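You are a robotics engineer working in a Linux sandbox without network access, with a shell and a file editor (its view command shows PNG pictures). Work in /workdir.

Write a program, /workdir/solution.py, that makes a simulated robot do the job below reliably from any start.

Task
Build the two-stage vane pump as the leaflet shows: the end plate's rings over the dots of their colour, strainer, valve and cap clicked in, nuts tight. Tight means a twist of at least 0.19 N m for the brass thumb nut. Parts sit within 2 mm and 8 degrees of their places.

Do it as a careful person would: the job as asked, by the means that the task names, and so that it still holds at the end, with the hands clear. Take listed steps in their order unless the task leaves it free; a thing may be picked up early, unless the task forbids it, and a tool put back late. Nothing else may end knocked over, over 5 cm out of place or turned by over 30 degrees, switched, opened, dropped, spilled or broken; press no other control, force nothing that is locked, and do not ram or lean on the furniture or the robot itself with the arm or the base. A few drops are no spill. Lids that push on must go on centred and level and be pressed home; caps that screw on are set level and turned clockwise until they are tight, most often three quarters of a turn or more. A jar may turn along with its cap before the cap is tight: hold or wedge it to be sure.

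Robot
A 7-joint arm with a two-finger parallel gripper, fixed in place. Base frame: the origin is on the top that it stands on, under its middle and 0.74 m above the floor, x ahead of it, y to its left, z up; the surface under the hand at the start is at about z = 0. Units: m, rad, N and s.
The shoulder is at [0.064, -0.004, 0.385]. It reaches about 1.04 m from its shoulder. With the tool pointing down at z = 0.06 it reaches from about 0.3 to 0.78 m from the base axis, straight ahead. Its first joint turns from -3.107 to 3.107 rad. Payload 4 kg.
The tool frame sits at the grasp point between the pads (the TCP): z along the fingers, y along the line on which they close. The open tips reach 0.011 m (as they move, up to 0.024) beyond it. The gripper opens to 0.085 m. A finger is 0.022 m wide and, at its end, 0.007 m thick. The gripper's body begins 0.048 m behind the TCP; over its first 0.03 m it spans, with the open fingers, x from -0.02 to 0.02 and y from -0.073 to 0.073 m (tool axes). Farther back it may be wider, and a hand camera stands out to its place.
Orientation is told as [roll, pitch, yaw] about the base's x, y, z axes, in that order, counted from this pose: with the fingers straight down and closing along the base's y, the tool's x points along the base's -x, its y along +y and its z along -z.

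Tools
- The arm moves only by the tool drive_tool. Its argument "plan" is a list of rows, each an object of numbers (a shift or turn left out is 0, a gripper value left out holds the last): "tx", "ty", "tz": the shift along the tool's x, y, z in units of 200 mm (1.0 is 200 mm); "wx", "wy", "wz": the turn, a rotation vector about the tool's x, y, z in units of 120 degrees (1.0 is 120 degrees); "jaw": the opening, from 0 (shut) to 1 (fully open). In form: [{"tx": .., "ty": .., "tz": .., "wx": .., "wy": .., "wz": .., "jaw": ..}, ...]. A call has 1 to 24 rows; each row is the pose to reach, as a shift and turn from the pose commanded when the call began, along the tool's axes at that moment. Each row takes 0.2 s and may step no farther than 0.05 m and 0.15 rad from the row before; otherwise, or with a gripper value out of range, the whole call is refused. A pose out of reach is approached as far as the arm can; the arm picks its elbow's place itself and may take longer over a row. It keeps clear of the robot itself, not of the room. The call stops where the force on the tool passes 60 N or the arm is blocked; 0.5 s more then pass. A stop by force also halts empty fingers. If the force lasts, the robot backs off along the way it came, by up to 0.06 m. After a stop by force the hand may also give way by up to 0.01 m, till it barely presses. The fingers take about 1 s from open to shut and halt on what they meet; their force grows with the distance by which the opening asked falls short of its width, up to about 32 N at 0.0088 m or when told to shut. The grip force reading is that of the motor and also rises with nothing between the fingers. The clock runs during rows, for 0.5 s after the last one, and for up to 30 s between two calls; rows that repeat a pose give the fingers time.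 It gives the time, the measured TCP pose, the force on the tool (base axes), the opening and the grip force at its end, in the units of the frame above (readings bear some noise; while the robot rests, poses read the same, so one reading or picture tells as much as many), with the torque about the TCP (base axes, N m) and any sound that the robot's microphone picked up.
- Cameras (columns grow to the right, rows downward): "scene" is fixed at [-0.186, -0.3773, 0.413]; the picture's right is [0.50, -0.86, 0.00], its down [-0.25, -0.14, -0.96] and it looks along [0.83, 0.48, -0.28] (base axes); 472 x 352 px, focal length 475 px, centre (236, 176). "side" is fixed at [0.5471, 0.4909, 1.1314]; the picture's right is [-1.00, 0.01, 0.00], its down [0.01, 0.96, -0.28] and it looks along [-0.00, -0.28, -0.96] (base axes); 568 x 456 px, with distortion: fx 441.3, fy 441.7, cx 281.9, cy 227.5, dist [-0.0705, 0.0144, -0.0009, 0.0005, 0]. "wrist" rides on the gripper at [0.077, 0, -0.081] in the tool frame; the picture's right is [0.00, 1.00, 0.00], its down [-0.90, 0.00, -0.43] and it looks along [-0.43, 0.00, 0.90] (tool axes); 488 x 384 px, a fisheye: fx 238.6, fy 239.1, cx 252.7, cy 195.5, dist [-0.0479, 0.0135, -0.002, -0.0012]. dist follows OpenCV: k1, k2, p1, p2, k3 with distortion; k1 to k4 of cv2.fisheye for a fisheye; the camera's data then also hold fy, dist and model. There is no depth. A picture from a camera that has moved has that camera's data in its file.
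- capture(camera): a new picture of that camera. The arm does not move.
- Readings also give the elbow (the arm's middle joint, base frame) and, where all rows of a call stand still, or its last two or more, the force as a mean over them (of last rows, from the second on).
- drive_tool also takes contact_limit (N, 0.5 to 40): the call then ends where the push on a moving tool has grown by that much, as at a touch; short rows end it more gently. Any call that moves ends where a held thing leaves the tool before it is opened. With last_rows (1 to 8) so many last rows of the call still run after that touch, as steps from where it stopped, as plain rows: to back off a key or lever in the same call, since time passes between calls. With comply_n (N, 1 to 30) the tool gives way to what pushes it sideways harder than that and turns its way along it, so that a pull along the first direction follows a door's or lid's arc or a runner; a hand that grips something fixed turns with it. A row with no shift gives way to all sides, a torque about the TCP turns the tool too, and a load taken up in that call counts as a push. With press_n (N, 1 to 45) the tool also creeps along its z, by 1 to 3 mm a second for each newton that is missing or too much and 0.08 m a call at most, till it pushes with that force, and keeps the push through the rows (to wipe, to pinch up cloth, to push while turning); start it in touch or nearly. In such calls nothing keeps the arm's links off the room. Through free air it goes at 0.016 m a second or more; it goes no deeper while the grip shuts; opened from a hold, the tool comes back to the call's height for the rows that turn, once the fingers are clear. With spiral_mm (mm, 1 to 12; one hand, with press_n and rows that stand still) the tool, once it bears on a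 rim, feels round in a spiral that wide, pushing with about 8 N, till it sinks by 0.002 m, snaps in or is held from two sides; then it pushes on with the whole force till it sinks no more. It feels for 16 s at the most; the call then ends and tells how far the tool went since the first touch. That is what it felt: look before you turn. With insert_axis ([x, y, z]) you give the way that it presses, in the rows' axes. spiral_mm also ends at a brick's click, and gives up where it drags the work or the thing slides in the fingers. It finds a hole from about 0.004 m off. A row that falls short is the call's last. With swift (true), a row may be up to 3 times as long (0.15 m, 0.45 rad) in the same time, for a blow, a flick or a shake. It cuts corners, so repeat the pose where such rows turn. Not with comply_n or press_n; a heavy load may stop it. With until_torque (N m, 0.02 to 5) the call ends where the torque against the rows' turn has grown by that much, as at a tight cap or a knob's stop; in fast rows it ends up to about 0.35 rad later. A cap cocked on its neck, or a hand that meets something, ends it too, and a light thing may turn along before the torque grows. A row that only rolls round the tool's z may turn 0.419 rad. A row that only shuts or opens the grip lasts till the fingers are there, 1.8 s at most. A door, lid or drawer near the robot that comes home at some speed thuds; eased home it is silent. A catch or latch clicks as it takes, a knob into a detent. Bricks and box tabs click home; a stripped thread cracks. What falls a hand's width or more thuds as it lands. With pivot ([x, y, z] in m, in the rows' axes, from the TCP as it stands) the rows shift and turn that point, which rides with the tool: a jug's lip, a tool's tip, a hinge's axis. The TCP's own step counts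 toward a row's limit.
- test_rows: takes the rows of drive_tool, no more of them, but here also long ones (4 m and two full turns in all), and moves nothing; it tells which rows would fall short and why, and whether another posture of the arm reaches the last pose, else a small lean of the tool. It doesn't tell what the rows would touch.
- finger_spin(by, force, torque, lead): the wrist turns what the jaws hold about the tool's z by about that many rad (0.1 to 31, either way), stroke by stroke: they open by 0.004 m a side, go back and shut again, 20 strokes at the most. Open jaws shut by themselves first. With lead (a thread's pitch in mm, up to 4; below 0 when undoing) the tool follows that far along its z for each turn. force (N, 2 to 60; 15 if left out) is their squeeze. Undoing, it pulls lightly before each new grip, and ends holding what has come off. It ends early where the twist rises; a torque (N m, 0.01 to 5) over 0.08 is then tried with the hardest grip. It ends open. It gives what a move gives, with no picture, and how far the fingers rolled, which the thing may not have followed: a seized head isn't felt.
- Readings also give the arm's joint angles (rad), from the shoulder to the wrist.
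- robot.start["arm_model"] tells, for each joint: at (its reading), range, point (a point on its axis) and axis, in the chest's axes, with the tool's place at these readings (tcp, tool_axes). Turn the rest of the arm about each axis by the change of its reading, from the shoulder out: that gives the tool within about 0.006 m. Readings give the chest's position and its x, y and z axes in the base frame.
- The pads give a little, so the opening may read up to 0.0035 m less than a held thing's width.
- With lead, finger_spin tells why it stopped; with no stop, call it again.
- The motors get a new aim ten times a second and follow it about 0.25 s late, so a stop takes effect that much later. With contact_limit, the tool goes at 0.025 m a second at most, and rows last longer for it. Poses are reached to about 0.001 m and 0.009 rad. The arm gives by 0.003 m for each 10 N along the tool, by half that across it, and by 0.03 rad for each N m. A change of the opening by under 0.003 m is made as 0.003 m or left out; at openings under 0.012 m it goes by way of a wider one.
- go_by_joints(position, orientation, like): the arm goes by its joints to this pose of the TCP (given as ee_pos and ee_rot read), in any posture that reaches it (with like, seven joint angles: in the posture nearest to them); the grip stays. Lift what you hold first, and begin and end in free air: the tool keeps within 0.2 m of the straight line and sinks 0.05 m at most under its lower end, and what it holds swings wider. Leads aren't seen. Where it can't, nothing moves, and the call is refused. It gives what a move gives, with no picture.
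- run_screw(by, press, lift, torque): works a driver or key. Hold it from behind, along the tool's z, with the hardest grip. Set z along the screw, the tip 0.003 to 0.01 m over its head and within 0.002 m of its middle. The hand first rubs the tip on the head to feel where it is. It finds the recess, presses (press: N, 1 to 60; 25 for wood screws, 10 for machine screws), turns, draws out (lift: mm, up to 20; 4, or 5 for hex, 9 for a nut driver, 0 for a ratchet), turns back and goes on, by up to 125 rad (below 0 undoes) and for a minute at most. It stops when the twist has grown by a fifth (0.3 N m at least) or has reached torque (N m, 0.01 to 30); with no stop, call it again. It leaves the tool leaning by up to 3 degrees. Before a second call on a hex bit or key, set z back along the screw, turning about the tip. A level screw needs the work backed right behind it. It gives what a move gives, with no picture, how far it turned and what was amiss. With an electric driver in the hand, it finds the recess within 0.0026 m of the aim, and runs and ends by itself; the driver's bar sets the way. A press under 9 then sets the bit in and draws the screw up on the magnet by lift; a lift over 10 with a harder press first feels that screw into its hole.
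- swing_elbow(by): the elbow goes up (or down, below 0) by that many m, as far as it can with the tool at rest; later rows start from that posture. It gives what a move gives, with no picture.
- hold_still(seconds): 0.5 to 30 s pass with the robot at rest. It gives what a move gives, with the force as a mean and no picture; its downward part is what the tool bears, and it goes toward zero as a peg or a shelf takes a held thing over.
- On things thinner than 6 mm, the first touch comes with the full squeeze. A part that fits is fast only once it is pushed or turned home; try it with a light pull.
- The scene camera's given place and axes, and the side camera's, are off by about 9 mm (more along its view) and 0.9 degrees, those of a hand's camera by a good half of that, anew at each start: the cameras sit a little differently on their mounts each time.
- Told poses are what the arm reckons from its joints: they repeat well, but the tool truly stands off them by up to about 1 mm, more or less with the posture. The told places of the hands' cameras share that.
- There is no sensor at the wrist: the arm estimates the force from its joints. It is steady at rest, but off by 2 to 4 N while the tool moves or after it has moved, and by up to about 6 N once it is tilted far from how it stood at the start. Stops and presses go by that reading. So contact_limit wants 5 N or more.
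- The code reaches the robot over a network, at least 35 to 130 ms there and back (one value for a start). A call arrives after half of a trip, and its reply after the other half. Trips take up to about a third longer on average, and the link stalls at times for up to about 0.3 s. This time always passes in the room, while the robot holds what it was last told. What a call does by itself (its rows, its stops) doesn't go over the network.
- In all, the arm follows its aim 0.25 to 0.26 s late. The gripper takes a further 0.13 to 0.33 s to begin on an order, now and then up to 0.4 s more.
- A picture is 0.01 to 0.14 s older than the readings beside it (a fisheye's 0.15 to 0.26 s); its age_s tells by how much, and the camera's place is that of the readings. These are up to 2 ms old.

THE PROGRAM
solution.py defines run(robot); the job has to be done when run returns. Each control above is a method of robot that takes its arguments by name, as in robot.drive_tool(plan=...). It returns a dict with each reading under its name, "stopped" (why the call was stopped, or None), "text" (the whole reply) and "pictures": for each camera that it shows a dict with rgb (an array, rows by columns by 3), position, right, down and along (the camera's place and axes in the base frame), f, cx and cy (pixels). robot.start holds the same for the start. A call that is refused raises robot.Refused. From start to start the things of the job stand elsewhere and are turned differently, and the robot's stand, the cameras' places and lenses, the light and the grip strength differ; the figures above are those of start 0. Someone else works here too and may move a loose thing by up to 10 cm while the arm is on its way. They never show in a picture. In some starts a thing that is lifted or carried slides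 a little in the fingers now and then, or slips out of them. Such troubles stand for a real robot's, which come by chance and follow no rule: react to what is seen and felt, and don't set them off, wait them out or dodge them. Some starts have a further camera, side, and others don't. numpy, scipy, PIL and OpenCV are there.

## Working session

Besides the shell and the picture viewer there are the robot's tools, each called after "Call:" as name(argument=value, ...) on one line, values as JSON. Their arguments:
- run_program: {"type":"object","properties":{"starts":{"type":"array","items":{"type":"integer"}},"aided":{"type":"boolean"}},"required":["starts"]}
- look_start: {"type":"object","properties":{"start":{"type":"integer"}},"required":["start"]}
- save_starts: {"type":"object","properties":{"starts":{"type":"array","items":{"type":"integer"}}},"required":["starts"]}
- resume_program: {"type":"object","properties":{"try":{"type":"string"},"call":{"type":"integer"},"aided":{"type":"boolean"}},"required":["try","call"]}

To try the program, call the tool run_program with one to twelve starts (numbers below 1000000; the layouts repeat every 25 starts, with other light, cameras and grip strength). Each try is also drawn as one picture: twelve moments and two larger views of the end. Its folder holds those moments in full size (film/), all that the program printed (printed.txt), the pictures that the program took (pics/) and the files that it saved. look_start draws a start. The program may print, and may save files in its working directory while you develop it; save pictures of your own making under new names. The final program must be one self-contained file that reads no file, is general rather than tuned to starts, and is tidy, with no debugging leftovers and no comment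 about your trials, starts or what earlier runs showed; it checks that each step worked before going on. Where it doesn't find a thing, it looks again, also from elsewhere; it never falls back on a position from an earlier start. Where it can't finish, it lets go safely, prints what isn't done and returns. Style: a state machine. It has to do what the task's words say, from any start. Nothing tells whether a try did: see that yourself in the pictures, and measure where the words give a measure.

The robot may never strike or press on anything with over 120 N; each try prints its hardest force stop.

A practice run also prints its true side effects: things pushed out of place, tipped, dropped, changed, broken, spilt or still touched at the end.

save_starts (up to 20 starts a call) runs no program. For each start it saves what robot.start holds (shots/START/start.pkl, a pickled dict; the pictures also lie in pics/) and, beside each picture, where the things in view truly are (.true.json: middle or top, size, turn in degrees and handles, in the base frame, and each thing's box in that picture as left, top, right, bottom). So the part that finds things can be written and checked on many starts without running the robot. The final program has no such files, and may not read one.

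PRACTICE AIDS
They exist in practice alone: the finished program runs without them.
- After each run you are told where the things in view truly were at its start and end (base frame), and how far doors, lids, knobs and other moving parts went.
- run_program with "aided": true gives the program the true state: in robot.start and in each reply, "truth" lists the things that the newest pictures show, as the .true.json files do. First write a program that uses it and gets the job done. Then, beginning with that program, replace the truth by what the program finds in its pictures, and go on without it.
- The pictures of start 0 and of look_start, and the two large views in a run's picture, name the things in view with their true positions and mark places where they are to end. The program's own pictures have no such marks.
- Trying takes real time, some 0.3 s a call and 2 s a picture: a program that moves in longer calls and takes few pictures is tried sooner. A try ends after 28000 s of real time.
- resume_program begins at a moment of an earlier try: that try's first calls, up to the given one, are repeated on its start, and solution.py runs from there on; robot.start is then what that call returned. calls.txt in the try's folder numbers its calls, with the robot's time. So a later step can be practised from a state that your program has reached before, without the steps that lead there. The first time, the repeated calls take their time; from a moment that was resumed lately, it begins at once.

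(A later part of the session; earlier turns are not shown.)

Call:
run_program(starts=[92,94,95,96,97,98,99,100,101,102])

```text
start 92: the program ran to its end; ended at 1490 s after 609 calls; force stops 0; side effects: none; picture: runs/048_start92/film.png
truly, at the start (base frame, m): tall stator middle [0.46, 0.396, 0.015], turned -170.0 degrees; tall rotor middle [0.456, 0.192, 0.015], turned 51.0 degrees; tall vane middle [0.641, 0.356, 0.023], turned -130.0 degrees; tall vane middle [0.622, 0.333, 0.023], turned -130.0 degrees; middle plate middle [0.397, 0.001, 0.016], turned -103.0 degrees; short stator middle [0.759, 0.351, 0.009], turned -65.0 degrees; short rotor middle [0.605, 0.484, 0.009], turned 26.0 degrees; short vane middle [0.896, 0.39, 0.009], turned 50.0 degrees; end plate middle [0.485, -0.019, 0.017], turned -103.0 degrees; steel spacer middle [0.57, 0.082, 0.008], turned 16.0 degrees; steel spacer middle [0.183, 0.128, 0.008], turned 139.0 degrees; inlet strainer middle [0.663, 0.114, 0.009], turned 78.0 degrees; exhaust valve middle [0.375, 0.221, 0.009], turned 10.0 degrees; shaft cap middle [0.619, 0.057, 0.009], turned 140.0 degrees; brass thumb nut middle [0.473, -0.178, 0.007], turned -23.0 degrees; brass thumb nut middle [0.356, -0.117, 0.007], turned -86.0 degrees
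truly, at the end (base frame, m): tall stator middle [0.523, 0.17, 0.053], turned -135.0 degrees; tall rotor middle [0.521, 0.171, 0.053], turned 45.0 degrees; tall vane middle [0.511, 0.161, 0.053], turned -135.0 degrees; tall vane middle [0.532, 0.182, 0.053], turned -135.0 degrees; middle plate middle [0.523, 0.169, 0.072], turned -135.0 degrees; short stator middle [0.523, 0.17, 0.085], turned -135.0 degrees; short rotor middle [0.522, 0.172, 0.085], turned 45.0 degrees; short vane middle [0.511, 0.161, 0.085], turned 45.0 degrees; end plate middle [0.523, 0.17, 0.099], turned -135.0 degrees; steel spacer middle [0.556, 0.202, 0.112], turned 47.0 degrees; steel spacer middle [0.49, 0.137, 0.112], turned 139.0 degrees; inlet strainer middle [0.541, 0.188, 0.107], turned -119.0 degrees; exhaust valve middle [0.505, 0.152, 0.107], turned -96.0 degrees; shaft cap middle [0.523, 0.17, 0.108], turned -175.0 degrees; brass thumb nut middle [0.491, 0.137, 0.127], turned 2.0 degrees; brass thumb nut middle [0.556, 0.202, 0.127], turned -64.0 degrees

start 94: the program ran to its end; ended at 1360 s after 569 calls; force stops 0; side effects: none; picture: runs/048_start94/film.png
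truly, at the start (base frame, m): tall stator middle [0.56, 0.058, 0.015], turned 77.0 degrees; tall rotor middle [0.559, 0.372, 0.015], turned 84.0 degrees; tall vane middle [0.482, 0.303, 0.023], turned -141.0 degrees; tall vane middle [0.458, 0.284, 0.023], turned -141.0 degrees; middle plate middle [0.297, -0.085, 0.016], turned -135.0 degrees; short stator middle [0.715, 0.18, 0.009], turned 136.0 degrees; short rotor middle [0.385, 0.153, 0.009], turned -49.0 degrees; short vane middle [0.483, -0.052, 0.009], turned -51.0 degrees; short vane middle [0.435, 0.356, 0.009], turned -140.0 degrees; end plate middle [0.361, -0.149, 0.017], turned -135.0 degrees; steel spacer middle [0.4, -0.215, 0.008], turned -180.0 degrees; steel spacer middle [0.237, -0.295, 0.008], turned 17.0 degrees; inlet strainer middle [0.456, -0.017, 0.009], turned 174.0 degrees; exhaust valve middle [0.417, -0.063, 0.009], turned -121.0 degrees; shaft cap middle [0.502, -0.09, 0.009], turned 2.0 degrees; brass thumb nut middle [0.293, -0.22, 0.007], turned 144.0 degrees
truly, at the end (base frame, m): tall stator middle [0.417, 0.064, 0.053], turned 45.0 degrees; tall rotor middle [0.415, 0.066, 0.053], turned 45.0 degrees; tall vane middle [0.404, 0.055, 0.053], turned -136.0 degrees; tall vane middle [0.425, 0.076, 0.053], turned -134.0 degrees; middle plate middle [0.417, 0.063, 0.072], turned 45.0 degrees; short stator middle [0.417, 0.064, 0.085], turned -135.0 degrees; short vane middle [0.426, 0.075, 0.085], turned 45.0 degrees; short vane middle [0.405, 0.055, 0.085], turned -136.0 degrees; end plate middle [0.417, 0.064, 0.099], turned -135.0 degrees; steel spacer middle [0.449, 0.096, 0.112], turned -76.0 degrees; steel spacer middle [0.385, 0.031, 0.112], turned 123.0 degrees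; inlet strainer middle [0.436, 0.082, 0.107], turned -105.0 degrees; exhaust valve middle [0.399, 0.046, 0.107], turned -97.0 degrees; shaft cap middle [0.417, 0.064, 0.108], turned 61.0 degrees; brass thumb nut middle [0.45, 0.096, 0.127], turned -162.0 degrees; brass thumb nut middle [0.385, 0.031, 0.127], turned -58.0 degrees

start 95: the program ran to its end; ended at 1426 s after 595 calls; force stops 0; side effects: none; picture: runs/048_start95/film.png
truly, at the start (base frame, m): tall stator middle [0.812, 0.322, 0.015], turned -106.0 degrees; tall rotor middle [0.663, 0.12, 0.015], turned 141.0 degrees; tall vane middle [0.595, 0.444, 0.023], turned -149.0 degrees; tall vane middle [0.569, 0.428, 0.023], turned -149.0 degrees; middle plate middle [0.369, 0.062, 0.016], turned -140.0 degrees; short stator middle [0.657, 0.312, 0.009], turned 126.0 degrees; short rotor middle [0.718, 0.455, 0.009], turned -176.0 degrees; short vane middle [0.385, 0.234, 0.009], turned -155.0 degrees; end plate middle [0.427, -0.007, 0.017], turned -140.0 degrees; steel spacer middle [0.213, 0.153, 0.008], turned -35.0 degrees; steel spacer middle [0.212, 0.211, 0.008], turned -7.0 degrees; inlet strainer middle [0.422, 0.314, 0.009], turned -71.0 degrees; exhaust valve middle [0.303, -0.099, 0.009], turned 64.0 degrees; shaft cap middle [0.488, 0.304, 0.013], turned -136.0 degrees; brass thumb nut middle [0.496, -0.15, 0.007], turned 47.0 degrees; brass thumb nut middle [0.323, -0.148, 0.007], turned -69.0 degrees
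truly, at the end (base frame, m): tall stator middle [0.488, 0.205, 0.053], turned -135.0 degrees; tall rotor middle [0.487, 0.207, 0.053], turned -135.0 degrees; tall vane middle [0.476, 0.195, 0.053], turned -135.0 degrees; tall vane middle [0.497, 0.217, 0.053], turned -136.0 degrees; middle plate middle [0.488, 0.205, 0.072], turned -135.0 degrees; short stator middle [0.488, 0.205, 0.085], turned -135.0 degrees; short rotor middle [0.487, 0.207, 0.085], turned -135.0 degrees; end plate middle [0.488, 0.204, 0.099], turned -135.0 degrees; steel spacer middle [0.455, 0.172, 0.112], turned -35.0 degrees; steel spacer middle [0.521, 0.237, 0.112], turned -22.0 degrees; inlet strainer middle [0.506, 0.223, 0.107], turned -124.0 degrees; exhaust valve middle [0.47, 0.186, 0.107], turned -108.0 degrees; shaft cap middle [0.488, 0.204, 0.108], turned -176.0 degrees; brass thumb nut middle [0.52, 0.237, 0.127], turned 9.0 degrees; brass thumb nut middle [0.455, 0.172, 0.127], turned -47.0 degrees; valve holder middle [0.311, 0.127, 0.006], turned -135.0 degrees

start 96: the program ran to its end; ended at 1419 s after 617 calls; force stops 0; side effects: none; picture: runs/048_start96/film.png
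truly, at the start (base frame, m): tall stator middle [0.688, 0.176, 0.015], turned -79.0 degrees; tall rotor middle [0.385, 0.207, 0.015], turned -99.0 degrees; tall vane middle [0.589, 0.395, 0.023], turned -162.0 degrees; tall vane middle [0.561, 0.385, 0.023], turned -162.0 degrees; middle plate middle [0.417, 0.044, 0.016], turned -138.0 degrees; short stator middle [0.877, 0.372, 0.009], turned -141.0 degrees; short rotor middle [0.796, 0.28, 0.009], turned 87.0 degrees; short vane middle [0.43, 0.315, 0.009], turned -169.0 degrees; end plate middle [0.478, -0.022, 0.017], turned -138.0 degrees; steel spacer middle [0.576, 0.057, 0.008], turned 53.0 degrees; steel spacer middle [0.593, 0.139, 0.008], turned 17.0 degrees; inlet strainer middle [0.285, 0.104, 0.009], turned -84.0 degrees; exhaust valve middle [0.392, -0.061, 0.009], turned 177.0 degrees; shaft cap middle [0.417, -0.11, 0.009], turned 106.0 degrees; brass thumb nut middle [0.314, -0.038, 0.007], turned 67.0 degrees; brass thumb nut middle [0.229, -0.011, 0.007], turned -162.0 degrees
truly, at the end (base frame, m): tall stator middle [0.524, 0.169, 0.053], turned -135.0 degrees; tall rotor middle [0.522, 0.171, 0.053], turned -135.0 degrees; tall vane middle [0.511, 0.161, 0.053], turned -135.0 degrees; tall vane middle [0.532, 0.182, 0.053], turned -135.0 degrees; middle plate middle [0.523, 0.169, 0.072], turned -135.0 degrees; short stator middle [0.523, 0.17, 0.085], turned -135.0 degrees; short rotor middle [0.522, 0.172, 0.085], turned 45.0 degrees; short vane middle [0.512, 0.162, 0.085], turned -135.0 degrees; end plate middle [0.523, 0.17, 0.099], turned -135.0 degrees; steel spacer middle [0.491, 0.137, 0.112], turned 98.0 degrees; steel spacer middle [0.556, 0.202, 0.112], turned 62.0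 degrees; inlet strainer middle [0.542, 0.188, 0.107], turned -126.0 degrees; exhaust valve middle [0.505, 0.152, 0.107], turned -107.0 degrees; shaft cap middle [0.523, 0.17, 0.108], turned 166.0 degrees; brass thumb nut middle [0.556, 0.202, 0.127], turned 89.0 degrees; brass thumb nut middle [0.491, 0.137, 0.127], turned -155.0 degrees

start 97: the program ran to its end; ended at 1530 s after 658 calls; force stops 0; side effects: none; picture: runs/048_start97/film.png
truly, at the start (base frame, m): tall stator middle [0.616, 0.174, 0.015], turned -74.0 degrees; tall rotor middle [0.334, 0.386, 0.015], turned 172.0 degrees; tall vane middle [0.526, 0.34, 0.023], turned -120.0 degrees; tall vane middle [0.511, 0.314, 0.023], turned -120.0 degrees; middle plate middle [0.32, -0.062, 0.016], turned -144.0 degrees; short stator middle [0.871, 0.178, 0.009], turned 158.0 degrees; short rotor middle [0.764, 0.272, 0.009], turned -7.0 degrees; short vane middle [0.441, 0.208, 0.009], turned -76.0 degrees; short vane middle [0.501, 0.06, 0.009], turned 14.0 degrees; end plate middle [0.373, -0.134, 0.017], turned -144.0 degrees; steel spacer middle [0.392, 0.006, 0.008], turned 70.0 degrees; steel spacer middle [0.264, -0.228, 0.008], turned -101.0 degrees; inlet strainer middle [0.513, -0.067, 0.009], turned -108.0 degrees; exhaust valve middle [0.545, 0.073, 0.009], turned 162.0 degrees; shaft cap middle [0.342, 0.212, 0.009], turned -55.0 degrees; brass thumb nut middle [0.22, 0.235, 0.007], turned -74.0 degrees
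truly, at the end (base frame, m): tall stator middle [0.452, 0.099, 0.053], turned -135.0 degrees; tall rotor middle [0.451, 0.101, 0.053], turned -133.0 degrees; tall vane middle [0.44, 0.089, 0.053], turned -133.0 degrees; middle plate middle [0.452, 0.099, 0.072], turned -135.0 degrees; short stator middle [0.452, 0.099, 0.085], turned -135.0 degrees; short rotor middle [0.451, 0.101, 0.085], turned 45.0 degrees; short vane middle [0.44, 0.09, 0.085], turned -135.0 degrees; short vane middle [0.461, 0.111, 0.085], turned 45.0 degrees; end plate middle [0.452, 0.099, 0.099], turned -135.0 degrees; steel spacer middle [0.485, 0.132, 0.112], turned 100.0 degrees; steel spacer middle [0.42, 0.067, 0.112], turned -11.0 degrees; inlet strainer middle [0.471, 0.118, 0.107], turned -120.0 degrees; exhaust valve middle [0.434, 0.081, 0.107], turned -107.0 degrees; shaft cap middle [0.452, 0.099, 0.108], turned -39.0 degrees; brass thumb nut middle [0.485, 0.131, 0.127], turned -131.0 degrees; brass thumb nut middle [0.42, 0.066, 0.127], turned 128.0 degrees
grasp: the fingers haven't got the valve

start 98: the program ran to its end; ended at 1723 s after 732 calls; force stops 0; side effects: none; picture: runs/048_start98/film.png
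truly, at the start (base frame, m): tall stator middle [0.891, -0.249, 0.015], turned 24.0 degrees; tall rotor middle [0.74, -0.3, 0.015], turned -50.0 degrees; tall vane middle [0.76, -0.203, 0.023], turned 170.0 degrees; tall vane middle [0.73, -0.198, 0.023], turned 170.0 degrees; middle plate middle [0.324, -0.262, 0.016], turned 170.0 degrees; short stator middle [0.793, -0.526, 0.009], turned -59.0 degrees; short rotor middle [0.586, -0.076, 0.009], turned 51.0 degrees; short vane middle [0.897, -0.442, 0.009], turned -3.0 degrees; short vane middle [0.438, -0.223, 0.009], turned 122.0 degrees; end plate middle [0.309, -0.351, 0.017], turned 170.0 degrees; steel spacer middle [0.201, -0.257, 0.008], turned 108.0 degrees; steel spacer middle [0.263, -0.111, 0.008], turned -74.0 degrees; inlet strainer middle [0.718, -0.097, 0.009], turned 128.0 degrees; exhaust valve middle [0.453, -0.369, 0.009], turned -128.0 degrees; shaft cap middle [0.551, -0.154, 0.009], turned -151.0 degrees; brass thumb nut middle [0.544, -0.334, 0.007], turned 138.0 degrees
truly, at the end (base frame, m): tall stator middle [0.54, -0.25, 0.053], turned 0.0 degrees; tall rotor middle [0.54, -0.248, 0.053], turned -3.0 degrees; tall vane middle [0.525, -0.247, 0.053], turned 177.0 degrees; tall vane middle [0.555, -0.248, 0.053], turned 176.0 degrees; middle plate middle [0.54, -0.25, 0.072], turned -180.0 degrees; short stator middle [0.54, -0.25, 0.085], turned -180.0 degrees; short rotor middle [0.54, -0.247, 0.085], turned 0.0 degrees; short vane middle [0.526, -0.247, 0.085], turned -2.0 degrees; end plate middle [0.54, -0.25, 0.099], turned -180.0 degrees; steel spacer middle [0.494, -0.25, 0.112], turned 168.0 degrees; steel spacer middle [0.586, -0.25, 0.112], turned -44.0 degrees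; inlet strainer middle [0.566, -0.25, 0.107], turned -12.0 degrees; exhaust valve middle [0.514, -0.25, 0.107], turned 33.0 degrees; shaft cap middle [0.54, -0.25, 0.108], turned -138.0 degrees; brass thumb nut middle [0.586, -0.25, 0.127], turned 164.0 degrees; brass thumb nut middle [0.494, -0.25, 0.127], turned 103.0 degrees
grasp: the fingers haven't got the short vane
approach: the valve isn't where it was

start 99: the program ran to its end; ended at 1524 s after 628 calls; force stops 0; side effects: none; picture: runs/048_start99/film.png
truly, at the start (base frame, m): tall stator middle [0.703, 0.295, 0.015], turned 45.0 degrees; tall rotor middle [0.624, 0.145, 0.015], turned 84.0 degrees; tall vane middle [0.526, 0.441, 0.023], turned -126.0 degrees; tall vane middle [0.508, 0.416, 0.023], turned -126.0 degrees; middle plate middle [0.374, 0.044, 0.016], turned -127.0 degrees; short stator middle [0.562, 0.556, 0.009], turned -122.0 degrees; short rotor middle [0.366, 0.263, 0.009], turned 119.0 degrees; short vane middle [0.444, 0.296, 0.009], turned -31.0 degrees; end plate middle [0.446, -0.009, 0.017], turned -127.0 degrees; steel spacer middle [0.488, 0.127, 0.008], turned -26.0 degrees; steel spacer middle [0.166, 0.075, 0.008], turned 165.0 degrees; inlet strainer middle [0.592, 0.049, 0.009], turned -89.0 degrees; exhaust valve middle [0.314, 0.333, 0.009], turned -4.0 degrees; shaft cap middle [0.235, 0.317, 0.009], turned -97.0 degrees; brass thumb nut middle [0.432, -0.15, 0.007], turned 107.0 degrees; brass thumb nut middle [0.249, -0.046, 0.007], turned 152.0 degrees
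truly, at the end (base frame, m): tall stator middle [0.487, 0.205, 0.053], turned 45.0 degrees; tall vane middle [0.475, 0.197, 0.053], turned -135.0 degrees; tall vane middle [0.497, 0.217, 0.053], turned -134.0 degrees; middle plate middle [0.488, 0.205, 0.072], turned -135.0 degrees; short stator middle [0.488, 0.205, 0.085], turned -135.0 degrees; short rotor middle [0.486, 0.207, 0.085], turned 45.0 degrees; short vane middle [0.496, 0.217, 0.085], turned -135.0 degrees; end plate middle [0.488, 0.205, 0.099], turned -135.0 degrees; steel spacer middle [0.455, 0.173, 0.112], turned 180.0 degrees; inlet strainer middle [0.506, 0.223, 0.107], turned 56.0 degrees; exhaust valve middle [0.469, 0.187, 0.107], turned -115.0 degrees; shaft cap middle [0.488, 0.205, 0.108], turned -112.0 degrees; brass thumb nut middle [0.455, 0.172, 0.127], turned -97.0 degrees; brass thumb nut middle [0.52, 0.237, 0.127], turned 176.0 degrees; valve holder middle [0.311, 0.127, 0.006], turned -135.0 degrees; plate rest middle [0.41, 0.017, 0.006], turned -127.0 degrees
grasp: the fingers haven't got the strainer

start 100: the program ran to its end; ended at 1488 s after 619 calls; force stops 0; side effects: none; picture: runs/048_start100/film.png
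truly, at the start (base frame, m): tall stator middle [0.772, 0.382, 0.015], turned 166.0 degrees; tall rotor middle [0.649, 0.14, 0.015], turned -121.0 degrees; middle plate middle [0.381, 0.013, 0.016], turned -124.0 degrees; short stator middle [0.909, 0.308, 0.009], turned 86.0 degrees; short rotor middle [0.617, 0.498, 0.009], turned 35.0 degrees; short vane middle [0.562, 0.16, 0.017], turned -50.0 degrees; short vane middle [0.463, 0.371, 0.009], turned -9.0 degrees; end plate middle [0.456, -0.038, 0.017], turned -124.0 degrees; steel spacer middle [0.476, -0.25, 0.008], turned -95.0 degrees; steel spacer middle [0.645, 0.045, 0.008], turned 15.0 degrees; inlet strainer middle [0.388, -0.135, 0.009], turned 44.0 degrees; exhaust valve middle [0.438, 0.219, 0.009], turned -119.0 degrees; shaft cap middle [0.61, 0.078, 0.009], turned -180.0 degrees; brass thumb nut middle [0.347, 0.188, 0.007], turned 131.0 degrees; brass thumb nut middle [0.263, 0.135, 0.007], turned 18.0 degrees; vane holder middle [0.614, 0.341, 0.007], turned -111.0 degrees
truly, at the end (base frame, m): tall stator middle [0.523, 0.17, 0.053], turned -135.0 degrees; tall rotor middle [0.522, 0.172, 0.053], turned -135.0 degrees; middle plate middle [0.523, 0.17, 0.072], turned -135.0 degrees; short stator middle [0.523, 0.17, 0.085], turned 45.0 degrees; short rotor middle [0.522, 0.172, 0.085], turned 45.0 degrees; short vane middle [0.532, 0.182, 0.085], turned 46.0 degrees; end plate middle [0.523, 0.17, 0.099], turned -135.0 degrees; steel spacer middle [0.491, 0.137, 0.112], turned -20.0 degrees; steel spacer middle [0.556, 0.202, 0.112], turned 60.0 degrees; inlet strainer middle [0.542, 0.188, 0.107], turned -124.0 degrees; exhaust valve middle [0.505, 0.152, 0.107], turned -107.0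 degrees; shaft cap middle [0.523, 0.17, 0.108], turned -149.0 degrees; brass thumb nut middle [0.556, 0.202, 0.127], turned 109.0 degrees; brass thumb nut middle [0.491, 0.137, 0.127], turned 0.0 degrees; valve holder middle [0.347, 0.092, 0.006], turned -135.0 degrees; plate rest middle [0.419, -0.012, 0.006], turned -124.0 degrees

start 101: the program ran to its end; ended at 1255 s after 674 calls; force stops 0; side effects: none; picture: runs/048_start101/film.png
truly, at the start (base frame, m): tall stator middle [0.64, 0.544, 0.015], turned 0.0 degrees; tall rotor middle [0.631, 0.126, 0.015], turned 123.0 degrees; middle plate middle [0.37, 0.07, 0.016], turned -141.0 degrees; short stator middle [0.851, 0.354, 0.009], turned 108.0 degrees; short rotor middle [0.511, 0.35, 0.009], turned -31.0 degrees; short vane middle [0.582, 0.07, 0.009], turned -165.0 degrees; end plate middle [0.427, 0.001, 0.017], turned -141.0 degrees; steel spacer middle [0.427, 0.288, 0.008], turned -58.0 degrees; steel spacer middle [0.569, 0.145, 0.008], turned 97.0 degrees; inlet strainer middle [0.48, -0.118, 0.009], turned -126.0 degrees; exhaust valve middle [0.21, 0.004, 0.009], turned -160.0 degrees; shaft cap middle [0.541, 0.199, 0.017], turned -78.0 degrees; brass thumb nut middle [0.298, -0.094, 0.007], turned -60.0 degrees; brass thumb nut middle [0.266, -0.034, 0.007], turned -113.0 degrees; valve holder middle [0.311, 0.127, 0.006], turned -135.0 degrees; vane holder middle [0.652, 0.358, 0.007], turned -152.0 degrees
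truly, at the end (base frame, m): tall stator middle [0.488, 0.205, 0.053], turned 45.0 degrees; tall rotor middle [0.486, 0.207, 0.053], turned -135.0 degrees; middle plate middle [0.488, 0.205, 0.072], turned -135.0 degrees; short stator middle [0.945, 0.383, 0.009], turned 103.0 degrees; short rotor middle [0.486, 0.207, 0.085], turned 45.0 degrees; short vane middle [0.582, 0.07, 0.009], turned -165.0 degrees; short vane middle [0.704, 0.32, 0.009], turned -123.0 degrees; end plate middle [0.427, 0.001, 0.017], turned -141.0 degrees; steel spacer middle [0.427, 0.288, 0.008], turned -58.0 degrees; steel spacer middle [0.569, 0.145, 0.008], turned 97.0 degrees; inlet strainer middle [0.48, -0.118, 0.009], turned -126.0 degrees; exhaust valve middle [0.21, 0.004, 0.009], turned -160.0 degrees; shaft cap middle [0.541, 0.199, 0.017], turned -78.0 degrees; brass thumb nut middle [0.298, -0.094, 0.007], turned -60.0 degrees; brass thumb nut middle [0.266, -0.034, 0.007], turned -113.0 degrees; valve holder middle [0.311, 0.127, 0.006], turned -135.0 degrees
drag: the short stator isn't where it was
make_room: the short stator can't be grasped
make_room: the short stator can't be grasped
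make_room: the short stator can't be grasped
make_room: the short stator can't be grasped
make_room: the short stator can't be grasped
make_room: the short stator can't be grasped
make_room: the short stator can't be grasped
make_room: the short stator can't be grasped
make_room: the short stator can't be grasped
Not done: short stator, short vane, short vane, end plate, cap, valve, strainer, spacer, spacer, nut, nut

start 102: the program ran to its end; ended at 1469 s after 607 calls; force stops 0; side effects: none; picture: runs/048_start102/film.png
truly, at the start (base frame, m): tall stator middle [0.482, 0.46, 0.015], turned -129.0 degrees; tall rotor middle [0.383, 0.15, 0.015], turned 18.0 degrees; tall vane middle [0.561, 0.334, 0.023], turned -127.0 degrees; tall vane middle [0.543, 0.31, 0.023], turned -127.0 degrees; middle plate middle [0.359, -0.017, 0.016], turned -145.0 degrees; short stator middle [0.677, 0.4, 0.009], turned -132.0 degrees; short rotor middle [0.683, 0.09, 0.009], turned -27.0 degrees; short vane middle [0.52, 0.049, 0.009], turned 117.0 degrees; short vane middle [0.657, 0.241, 0.009], turned -106.0 degrees; end plate middle [0.411, -0.091, 0.017], turned -145.0 degrees; steel spacer middle [0.267, 0.196, 0.008], turned -75.0 degrees; steel spacer middle [0.54, 0.076, 0.008], turned 7.0 degrees; inlet strainer middle [0.47, 0.328, 0.009], turned -62.0 degrees; exhaust valve middle [0.484, -0.032, 0.009], turned -33.0 degrees; shaft cap middle [0.421, 0.053, 0.014], turned 135.0 degrees; brass thumb nut middle [0.358, -0.222, 0.007], turned -150.0 degrees
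truly, at the end (base frame, m): tall stator middle [0.488, 0.134, 0.053], turned -135.0 degrees; tall rotor middle [0.486, 0.136, 0.053], turned 43.0 degrees; tall vane middle [0.475, 0.126, 0.053], turned -137.0 degrees; tall vane middle [0.497, 0.146, 0.053], turned -135.0 degrees; middle plate middle [0.488, 0.134, 0.072], turned -135.0 degrees; short stator middle [0.488, 0.134, 0.085], turned -135.0 degrees; short rotor middle [0.486, 0.136, 0.085], turned 45.0 degrees; short vane middle [0.496, 0.146, 0.085], turned -134.0 degrees; short vane middle [0.476, 0.125, 0.085], turned -135.0 degrees; end plate middle [0.488, 0.134, 0.099], turned -135.0 degrees; steel spacer middle [0.456, 0.102, 0.112], turned -75.0 degrees; steel spacer middle [0.521, 0.167, 0.112], turned 66.0 degrees; inlet strainer middle [0.506, 0.152, 0.107], turned -135.0 degrees; exhaust valve middle [0.47, 0.116, 0.107], turned 52.0 degrees; shaft cap middle [0.488, 0.134, 0.108], turned 11.0 degrees; brass thumb nut middle [0.455, 0.102, 0.127], turned -111.0 degrees
```

```bash
cd /workdir && cat src/h_plan.py
```

```text
# ---------------------------------------------------------------------------------------------
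# Clearance and routes
# ---------------------------------------------------------------------------------------------

PERCHES = ((0.6, 1.3), (0.2, 1.5))      # shoulder and elbow angles that hold the wrist high


class Room:
    """The obstacles at one moment, as a cloud of points over the bench's top.

    Bumps are tool poses that could not be reached because the hand met something on its way down.
    Walls are poses whose z axis points into the free space.
    """

    def __init__(self, bodies, floor, clutter=(), bumps=(), walls=()):
        self.points = np.vstack([body.skin for body in bodies] + list(clutter))
        self.bodies, self.floor, self.bumps, self.shafts = bodies, floor, bumps, {}
        self.middles = np.array([body.middle for body in bodies])
        self.spans = np.array([body.shape.span for body in bodies])
        self.to_planes = [inverse(plane) for plane in (shift(z=floor), *walls)]
        self.tall = [body for body in bodies if body.kind == "leaflet"]

    def distance(self, points, reach=20 * MM):
        """How far each of some points is from the nearest body, up to a reach."""
        centre, least = points.mean(axis=0), np.full(len(points), reach)
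        reach += np.linalg.norm(points - centre, axis=1).max()
        near = np.linalg.norm(self.middles - centre, axis=1) < self.spans + reach
        for body in itertools.compress(self.bodies, near):
            least = np.minimum(least, body.distance(points))
        return least

    def around(self, body, reach=20 * MM):
        """The distance from a body to the nearest obstacle, up to a reach."""
        near = np.sum((self.points - body.middle) ** 2, axis=1) < (body.shape.span + reach) ** 2
        return body.distance(self.points[near]).min(initial=reach)

    def hand_clearance(self, tool, gap, reach=20 * MM):
        """The distance from the hand to the nearest obstacle, up to a reach."""
        points = carry(inverse(tool), self.points)
        points[:, 1] = np.abs(points[:, 1])
        least = self.distance(carry(tool, tip_corners(gap)), reach).min()
        for body in hand_bodies(round(gap, 3))[:4]:
            local = carry(inverse(body.pose), points)
            low = min(block.low for block in body.shape.solids)
            near = (np.all(np.abs(local[:, :2]) < body.shape.half + reach, axis=1)
                    & (local[:, 2] > low - reach) & (local[:, 2] < body.shape.height + reach))
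            least = body.shape.distance(local[near]).min(initial=least)
        corners = carry(tool, hand_corners(round(gap, 3)))
        return min(least, *(carry(to_plane, corners)[:, 2].min() for to_plane in self.to_planes))

    def arm_is_clear(self, joints):
        elbow, wrist, _ = arm_at(joints)
        bones = np.linspace(elbow, wrist, 10)
        return (wrist[2] > self.floor + 0.1
                and all(body.distance(bones).min() > 0.07 for body in self.tall))

    def is_free(self, tool, gap, margin, load=None):
        """Whether the hand, and a body that it holds (given in the tool frame), are clear."""
        if load and self.around(Body(load.kind, tool @ load.pose), 2 * margin) < margin:
            return False
        return self.hand_clearance(tool, gap, 2 * margin) >= margin

    def allows(self, tool, gap, margin, load=None):
        joints = joints_for(tool)
        return (joints is not None and self.arm_is_clear(joints)
                and self.is_free(tool, gap, margin, load))

    def has_shaft(self, tool, gaps, height, margin):
        """Whether the hand can go straight up from a pose at each of some openings."""
        if any(apart(tool, bump) < 15 * MM and angle_between(tool, bump) < 22 * DEG
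               for bump in self.bumps):
            return False
        key = (tool.round(4).tobytes(), gaps, height, margin)
        if key not in self.shafts:
            rises = (tip_allowance(margin), height, *np.arange(10 * MM, height, 15 * MM))
            self.shafts[key] = all(self.allows(shift(z=rise) @ tool, gap, margin)
                                   for rise in rises for gap in gaps)
        return self.shafts[key]


def tip_allowance(margin):
    """How much less room than a margin will do under the fingertips."""
    return max(margin - TIP_CLEAR + 0.3 * MM, 0)


def tip_corners(gap):
    return np.array([(x, side * (gap / 2 + thick), tip_reach(gap)) for side in (-1, 1)
                     for x in (-PAD_HALF_WIDTH, PAD_HALF_WIDTH) for thick in (0, 7 * MM)])


@lru_cache(maxsize=None)
def hand_corners(gap):
    return np.vstack([carry(body.pose, raised(block.at + block.half * sign * np.ones((2, 1)),
                                              [block.low, block.high]))
                      for body in hand_bodies(gap) for block in body.shape.solids
                      for sign in itertools.product((-1, 1), repeat=2)])


def way_points(end, loaded):
    """Stops that may lie on the way to or from the end of a route."""
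    pose, angle = end.pose, bearing(place_of(end.pose))
    alike, upright = [pose @ shift(z=-0.08)], []
    for height, outwards in ((0.1, 0), (0.14, 0), (0.18, 0), (0.22, 0), (0.28, 0), (0.36, 0),
                             (0.16, 0.06), (0.26, 0.06)):
        if height > pose[2, 3] + 5 * MM:
            alike.append(shift(*outwards * heading(angle), height - pose[2, 3]) @ pose)
            if pose[2, 2] > -0.97:
                yaw = np.arctan2(-pose[0, 1], pose[1, 1]) + np.pi
                upright.append(tool_pose(place_of(alike[-1]), yaw))
    upright += [tool_pose(around_shoulder(angle, distance, height), angle)
                for distance, height in ((0.42, 0.3), (0.3, 0.3), (0.36, 0.18))]
    stops = [Stop(pose, joints_for(pose, end.joints)) for pose in alike]
    stops += [Stop(pose, joints_for(pose)) for pose in upright]
    for lift, elbow in () if loaded else PERCHES:
        joints = np.array([end.joints[0], lift, 0, elbow, *end.joints[4:]])
        stops.append(Stop(arm_at(joints)[2], joints))
    return [stop for stop in stops if stop.joints is not None]


def leg_is_free(room, first, last, ends, gap, load):
    """Whether the way between two stops stays clear.

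    The margin grows with the distance from the stops, and from the ends of the whole route.
    """
    def margin_at(tool, poses, most):
        return min(most, 1 * MM + 0.3 * min(apart(tool, pose) for pose in poses))

    (start, joints), (end, last_joints) = first, last
    if is_straight(first, last):
        return all(room.allows(pose, gap, margin_at(pose, ends, 6 * MM), load)
                   for pose in between(start, end, 15 * MM))
    count = 4 + int(np.abs(last_joints - joints).max() * 8 + apart(start, end) / (30 * MM))
    for part in spread(count, 1, least=1):
        posture = joints + part * (last_joints - joints)
        tool = arm_at(posture)[2]
        margin = max(margin_at(tool, (start, end), 30 * MM), margin_at(tool, ends, 6 * MM))
        if not (room.arm_is_clear(posture) and room.is_free(tool, gap, margin, load)):
            return False
    return True


def leg_cost(first, last):
    return 0.3 + np.abs(last.joints - first.joints).max() + 3 * apart(first.pose, last.pose)


def find_route(room, start, goal, gap, load=None):
    """The stops of the shortest clear route from a stop to a pose, or None.  Loads are kept low."""
    end = Stop(goal, joints_for(goal))
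    if end.joints is None:
        return None
    stops = [end, *way_points(start, bool(load)), *way_points(end, bool(load)), start]
    level = max(start.pose[2, 3], goal[2, 3])
    queue, reached = [(0.0, 0.0, [len(stops) - 1])], set()
    while queue:
        _, cost, path = heapq.heappop(queue)
        here = stops[path[-1]]
        if path[-1] in reached:
            continue
        if cost and not leg_is_free(room, stops[path[-2]], here, (start.pose, goal), gap, load):
            continue
        if here is end:
            return [stops[index] for index in path[1:]]
        reached.add(path[-1])
        for index, stop in enumerate(stops):
            if index not in reached:
                total = cost + leg_cost(here, stop)
                total += 2 * (not is_straight(here, stop) and strays(here.joints, stop.joints))
                total += 20 * max(stop.pose[2, 3] - level, 0) * bool(load)
                ahead = leg_cost(stop, end) if index else 0
                heapq.heappush(queue, (total + ahead, total, path + [index]))
    return None


# ---------------------------------------------------------------------------------------------
# Grasps
# ---------------------------------------------------------------------------------------------

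HOVER = 55 * MM            # the hand stands so far over a grasp while it looks
TIP_CLEAR = 1.2 * MM       # the fingertips keep so far over what a part rests on
SPIN_COVER = 0.5           # the least share of its grip zone by which a part is screwed down
LEANS = np.array([0, 10, -10, 17, -17, 25, -25, 30, -30, 38, -38, 45, -45, 52, 60, 65]) * DEG
TURNS = np.arange(24) * 15 * DEG


@dataclass(frozen=True)
class Care:
    """What a grasp has to meet."""
    margin: float       # the room round the hand
    sideways: float     # the most that it leans out of the arm's plane (a sine)
    cover: float        # the least share of the part's grip zone that is between the pads
    skew: float = 0.0   # how far the closing jaws may have to turn a vane

    def suits(self, tool):
        across = heading(bearing(place_of(tool)) + np.pi / 2)
        joints = joints_for(tool) if abs(tool[:2, 2] @ across) <= self.sideways else None
        return joints is not None and np.all(np.abs(joints[4:]) < JOINT_HIGH[4:] - WRIST_SPARE)


CARES = (Care(2.5 * MM, 0.45, 0.25), Care(2.5 * MM, 1.0, 0.25),
         Care(1 * MM, 1.0, 0.25, 12 * DEG), Care(1 * MM, 0.45, 0.05),
         Care(1 * MM, 1.0, 0.05, 12 * DEG), Care(1 * MM, 1.0, 0.05, 22 * DEG))


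@dataclass
class Goal:
    """Where a held part is let go.

    On its way down the part meets its guide when it is a stroke above that pose.  The fingers
    stay above the deck.  The pose may be turned by multiples of the repeat angle (0: by any).
    """
    pose: np.ndarray
    deck: float
    stroke: float = 0.0
    repeat: float = 0.0
    lean: float = 67 * DEG      # the most that the hand may lean there
    on_pump: bool = False
    spun: bool = False          # the part must lie on the tool's axis


@dataclass
class Transfer:
    """A way to take a part and put it down: hold is the part's pose in the tool frame."""
    source: np.ndarray
    hold: np.ndarray
    width: float
    opening: float
    target: np.ndarray
    goal: Goal


@dataclass
class Drag:
    """A way to draw a stator nearer with the shut fingers in its bore."""
    hook: np.ndarray            # the tool's pose in the bore, relative to the stator's place
    way: np.ndarray


def closings(part, care):
    """The tool yaws at which level jaws fit a part, each with the part's width there."""
    axes, size = part.pose[:3, :3], np.append(2 * part.shape.half, part.shape.height)
    yaws = np.arctan2(axes[1], axes[0])
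    if part.kind in ROUND and abs(axes[2, 2]) > 0.85:
        return [(yaws[2 if is_askew(part) else 0] + angle, size[0]) for angle in TURNS]
    if part.kind in ROUND:
        return [(yaws[2] + k * np.pi / 2, size[2 * (k % 2)]) for k in range(4)]
    skews = (0, care.skew, -care.skew) if care.skew and part.kind in VANES else (0,)
    return [(yaws[k] + angle + skew, size[k])
            for k in range(3) if abs(axes[2, k]) < 0.3 and size[k] < FULL_GAP - 15 * MM
            for angle in (-np.pi / 2, np.pi / 2) for skew in skews]


def grip_zone(kind, endwise):
    """Points of a part that the pads ought to cover."""
    shape = SHAPES[kind]
    half = np.minimum(shape.half, 4 * MM) * (endwise or kind not in ROUND)
    is_banded = kind in GRIP_BAND and not endwise
    band = np.array(GRIP_BAND[kind]) * MM if is_banded else (0, shape.height)
    heights = np.linspace(*band, 30)
    return np.array(list(itertools.product(*(np.linspace(-h, h, 5) for h in half), heights)))


def holds(room, part, tool, width, target, goal, care):
    """Holds with the tool turned as given, those that cover most of the grip zone first."""
    zone = grip_zone(part.kind, abs(tool[:3, 1] @ part.pose[:3, 2]) > 0.7)
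    centred = inverse(moved_to(tool, carry(part.pose, zone.mean(axis=0)))) @ part.pose
    zone, tip = carry(centred, zone), tip_reach(width)
    sides = np.array([0] if goal.spun else [0, -2, 2, -4, 4, -6, 6, -8, 8, -9, 9, -10, 10]) * MM
    depths, least = np.arange(-12, 20, 0.5) * MM, SPIN_COVER if goal.spun else care.cover
    across = np.abs(zone[:, 0] - sides[:, None]) < PAD_HALF_WIDTH - 1.5 * MM
    bite = depths - zone[:, 2, None]
    along = (bite > (1.5 * MM if part.kind in ROUND else 0)) & (bite < 24 * MM)
    cover = across.astype(float) @ along / len(zone)
    offsets = np.stack(np.broadcast_arrays(sides[:, None], 0.0, depths - tip), -1)
    for pose, level in ((part.pose, part.bottom), (target, goal.deck)):
        corners = carry(pose @ inverse(centred), offsets[:, :, None] + tip_corners(width))
        cover[corners[..., 2].min(axis=2) < level + TIP_CLEAR] = 0
        good = cover > least
        if good.any():
            clear = room.distance(corners[good].reshape(-1, 3) + tip_allowance(care.margin) * UP)
            cover[good] *= clear.reshape(good.sum(), -1).min(axis=1) >= care.margin
    found = []
    for row, side, places in zip(cover, sides, offsets):
        best = row.argmax()
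        found += [(row[k] * (1 - 20 * abs(side)), shift(*-places[k]) @ centred)
                  for k in range(best, max(best - 20, -1), -6)
                  if row[k] > max(least, 0.4 * row[best])]
    return [hold for _, hold in sorted(found, key=lambda f: -f[0])[:12]]


def squared(kind, hold):
    """A hold after the closing jaws have turned the part flat against them."""
    across, middle = hold[1, :3], SHAPES[kind].middle
    flat = across * (1, 1, 0) if kind in ROUND and abs(across[2]) < 0.7 else np.round(across)
    return hold @ shift(*middle) @ turn(*np.cross(flat, across)) @ shift(*-middle)


def turnings(part, goal, reference, care):
    """The ways to turn a part into a goal's attitude about the jaws' line, the easiest first.

    Each is the tool's pose at the part, the part's width, the part and its pose at the goal.
    At the goal the camera is best on the side of the reference yaw.
    """
    found = []
    poses = [part.pose] + ([] if part.kind in ONE_WAY_UP else [flipped(part.kind, part.pose)])
    for (yaw, width), lean in itertools.product(closings(part, care), LEANS):
        tool = tool_pose(part.middle, yaw, lean) @ shift(z=-15 * MM)
        if not care.suits(tool):
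            continue
        hold = inverse(tool) @ part.pose
        effort = (0.1 * strain(joints_for(tool))
                  + 3 * np.linalg.norm(turn_of(inverse(hold) @ squared(part.kind, hold))))
        for pose in poses:
            up = tool[:3, :3].T @ pose[:3, :3] @ goal.pose[2, :3]
            last_lean = np.arctan2(up[0], -up[2])
            if abs(up[1]) > 0.3 or abs(last_lean) > goal.lean:
                continue
            first = tool_pose((0, 0, 0), reference, last_lean) @ inverse(tool) @ pose
            first = yaw_of(first @ inverse(goal.pose))
            for angle in TURNS:
                miss = wrap(first + angle, goal.repeat) if goal.repeat else 0.0
                if abs(miss) <= 7.5 * DEG:
                    cost = (abs(lean) + abs(last_lean) + 0.5 * (lean ** 2 + last_lean ** 2)
                            + 0.5 * abs(wrap(angle, np.pi)) + 0.05 * abs(wrap(angle)) + effort)
                    found.append((cost, tool, width, pose, first + angle - miss))
    middle = carry(goal.pose, part.shape.middle)
    for _, tool, width, pose, spin in sorted(found, key=lambda f: f[0]):
        target = shift(*middle) @ turn(z=spin) @ shift(*-middle) @ goal.pose
        yield tool, width, Body(part.kind, pose), target


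def plan_transfer(room, part, goal, reference, care):
    """The easiest grasp that has room at the part, at the goal and between them, or None."""
    blocked, tries = set(), 0
    for tool, width, held, target in turnings(part, goal, reference, care):
        arrival = target @ inverse(squared(part.kind, inverse(tool) @ held.pose))
        here, there = tool.tobytes(), (*arrival[:3, :2].round(2).flat, round(tool[2, 0], 2))
        if here in blocked or there in blocked or not care.suits(arrival):
            continue
        cramped = {here, there}
        for hold in holds(room, held, tool, width, target, goal, care):
            load = Body(part.kind, squared(part.kind, hold))
            first, last = held.pose @ inverse(hold), target @ inverse(load.pose)
            opening = next((gap for gap in (width + 18 * MM, width + 8 * MM)
                            if room.has_shaft(first, (gap, width), HOVER, care.margin)), None)
            arrives = room.has_shaft(last, (width + 8 * MM, width), goal.stroke + 30 * MM,
                                     care.margin)
            cramped -= {opening and here, arrives and there}
            if opening and arrives:
                first, last = shift(z=HOVER) @ first, shift(z=goal.stroke + 20 * MM) @ last
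                if find_route(room, Stop(first, joints_for(first)), last, width, load):
                    return Transfer(held.pose, hold, width, opening, target, goal)
                tries += 10
                break
        blocked |= cramped
        tries += not cramped
        if tries > 60:
            break
    return None


def free_spots(room, part, base, count=5):
    """Spots within easy reach where a part can be put down, the best first."""
    spots = plan_grid((-0.36, -0.16), (0.36, 0.14), 20 * MM).reshape(-1, 2)
    spots = carry(base.pose, raised(spots, 0.0))
    spots[:, 2] = room.floor
    free = cKDTree(room.points[:, :2]).query(spots[:, :2])[0] - part.shape.radius
    reach = np.linalg.norm(spots[:, :2] - SHOULDER[:2], axis=1)
    cost = (4 * np.maximum(0.07 - free, 0) + 2 * np.maximum(np.abs(reach - 0.48) - 0.08, 0)
            + 0.5 * np.linalg.norm(spots - part.middle, axis=1)
            + 0.2 * np.linalg.norm(spots - base.middle, axis=1))
    chosen = []
    for index in np.argsort(cost):
        if (len(chosen) < count and free[index] > 15 * MM
                and all(np.linalg.norm(spots[index] - other) > 50 * MM for other in chosen)):
            chosen.append(spots[index])
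    return chosen


def staging_goals(room, part, base, hops):
    """Goals on the bench after which a part can be stood up within so many hops, this included."""
    spots = free_spots(room, part, base)
    if attitude(part) != INVERTED:
        for spot in spots:
            yield Goal(shift(*spot), room.floor)
    if attitude(part) != STANDING and hops > 1:
        for spot, angle in itertools.product(spots, np.array([0, 180, 45, -45, 90, -90]) * DEG):
            pose = part.pose if attitude(part) == LYING else turn(y=-np.pi / 2)
            pose = turn(z=bearing(spot) + angle - np.arctan2(-pose[1, 2], -pose[0, 2])) @ pose
            yield Goal(resting(part.kind, pose, spot), room.floor, repeat=2 * np.pi)
    if attitude(part) == INVERTED and hops > 2:
        for spot in spots:
            yield Goal(resting(part.kind, turn(x=np.pi), spot), room.floor)


def hooks(room, part, care):
    """The tool's poses, relative to a stator's place, with the shut fingers in its bore."""
    bore, depth = shift(*part.middle[:2], part.bottom), 13 * MM
    low_corner = shift(PAD_HALF_WIDTH, 0, -tip_reach(0.0))
    for angle in np.array([0, 20, -20, 40, -40]) * DEG:
        yaw = bearing(part.middle) + angle
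        for lean in LEANS[LEANS >= 0]:
            outwards = depth * np.tan(lean) - 12 * MM
            place = np.append(outwards * heading(yaw), part.shape.height - depth)
            hook = tool_pose(place, yaw, lean) @ low_corner
            if lean < 55 * DEG and room.has_shaft(bore @ hook, (0.0,), HOVER, care.margin):
                yield hook
                break


def drags(room, part, care):
    """The ways to draw a stator that stands far off towards the robot, the best first."""
    if "stator" not in part.kind or attitude(part) != STANDING or is_askew(part):
        return
    away, bore = bearing(part.middle), np.append(part.middle[:2], part.bottom)
    ways = [np.append(-length * heading(away + angle * DEG), 0)
            for length in np.arange(0.03, 0.25, 0.03) for angle in range(-75, 76, 15)]
    ways = sorted((way for way in ways if outreach(bore + way) > 0.62),
                  key=lambda way: outreach(bore + way) + 0.3 * np.linalg.norm(way))
    for hook, way in itertools.product(hooks(room, part, care), ways):
        if all(room.around(Body(part.kind, step @ part.pose)) > 8 * MM
               and room.allows(step @ shift(*bore) @ hook, 0.0, care.margin)
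               for step in between(np.eye(4), shift(*way), 10 * MM)):
            yield Drag(hook, way)
```

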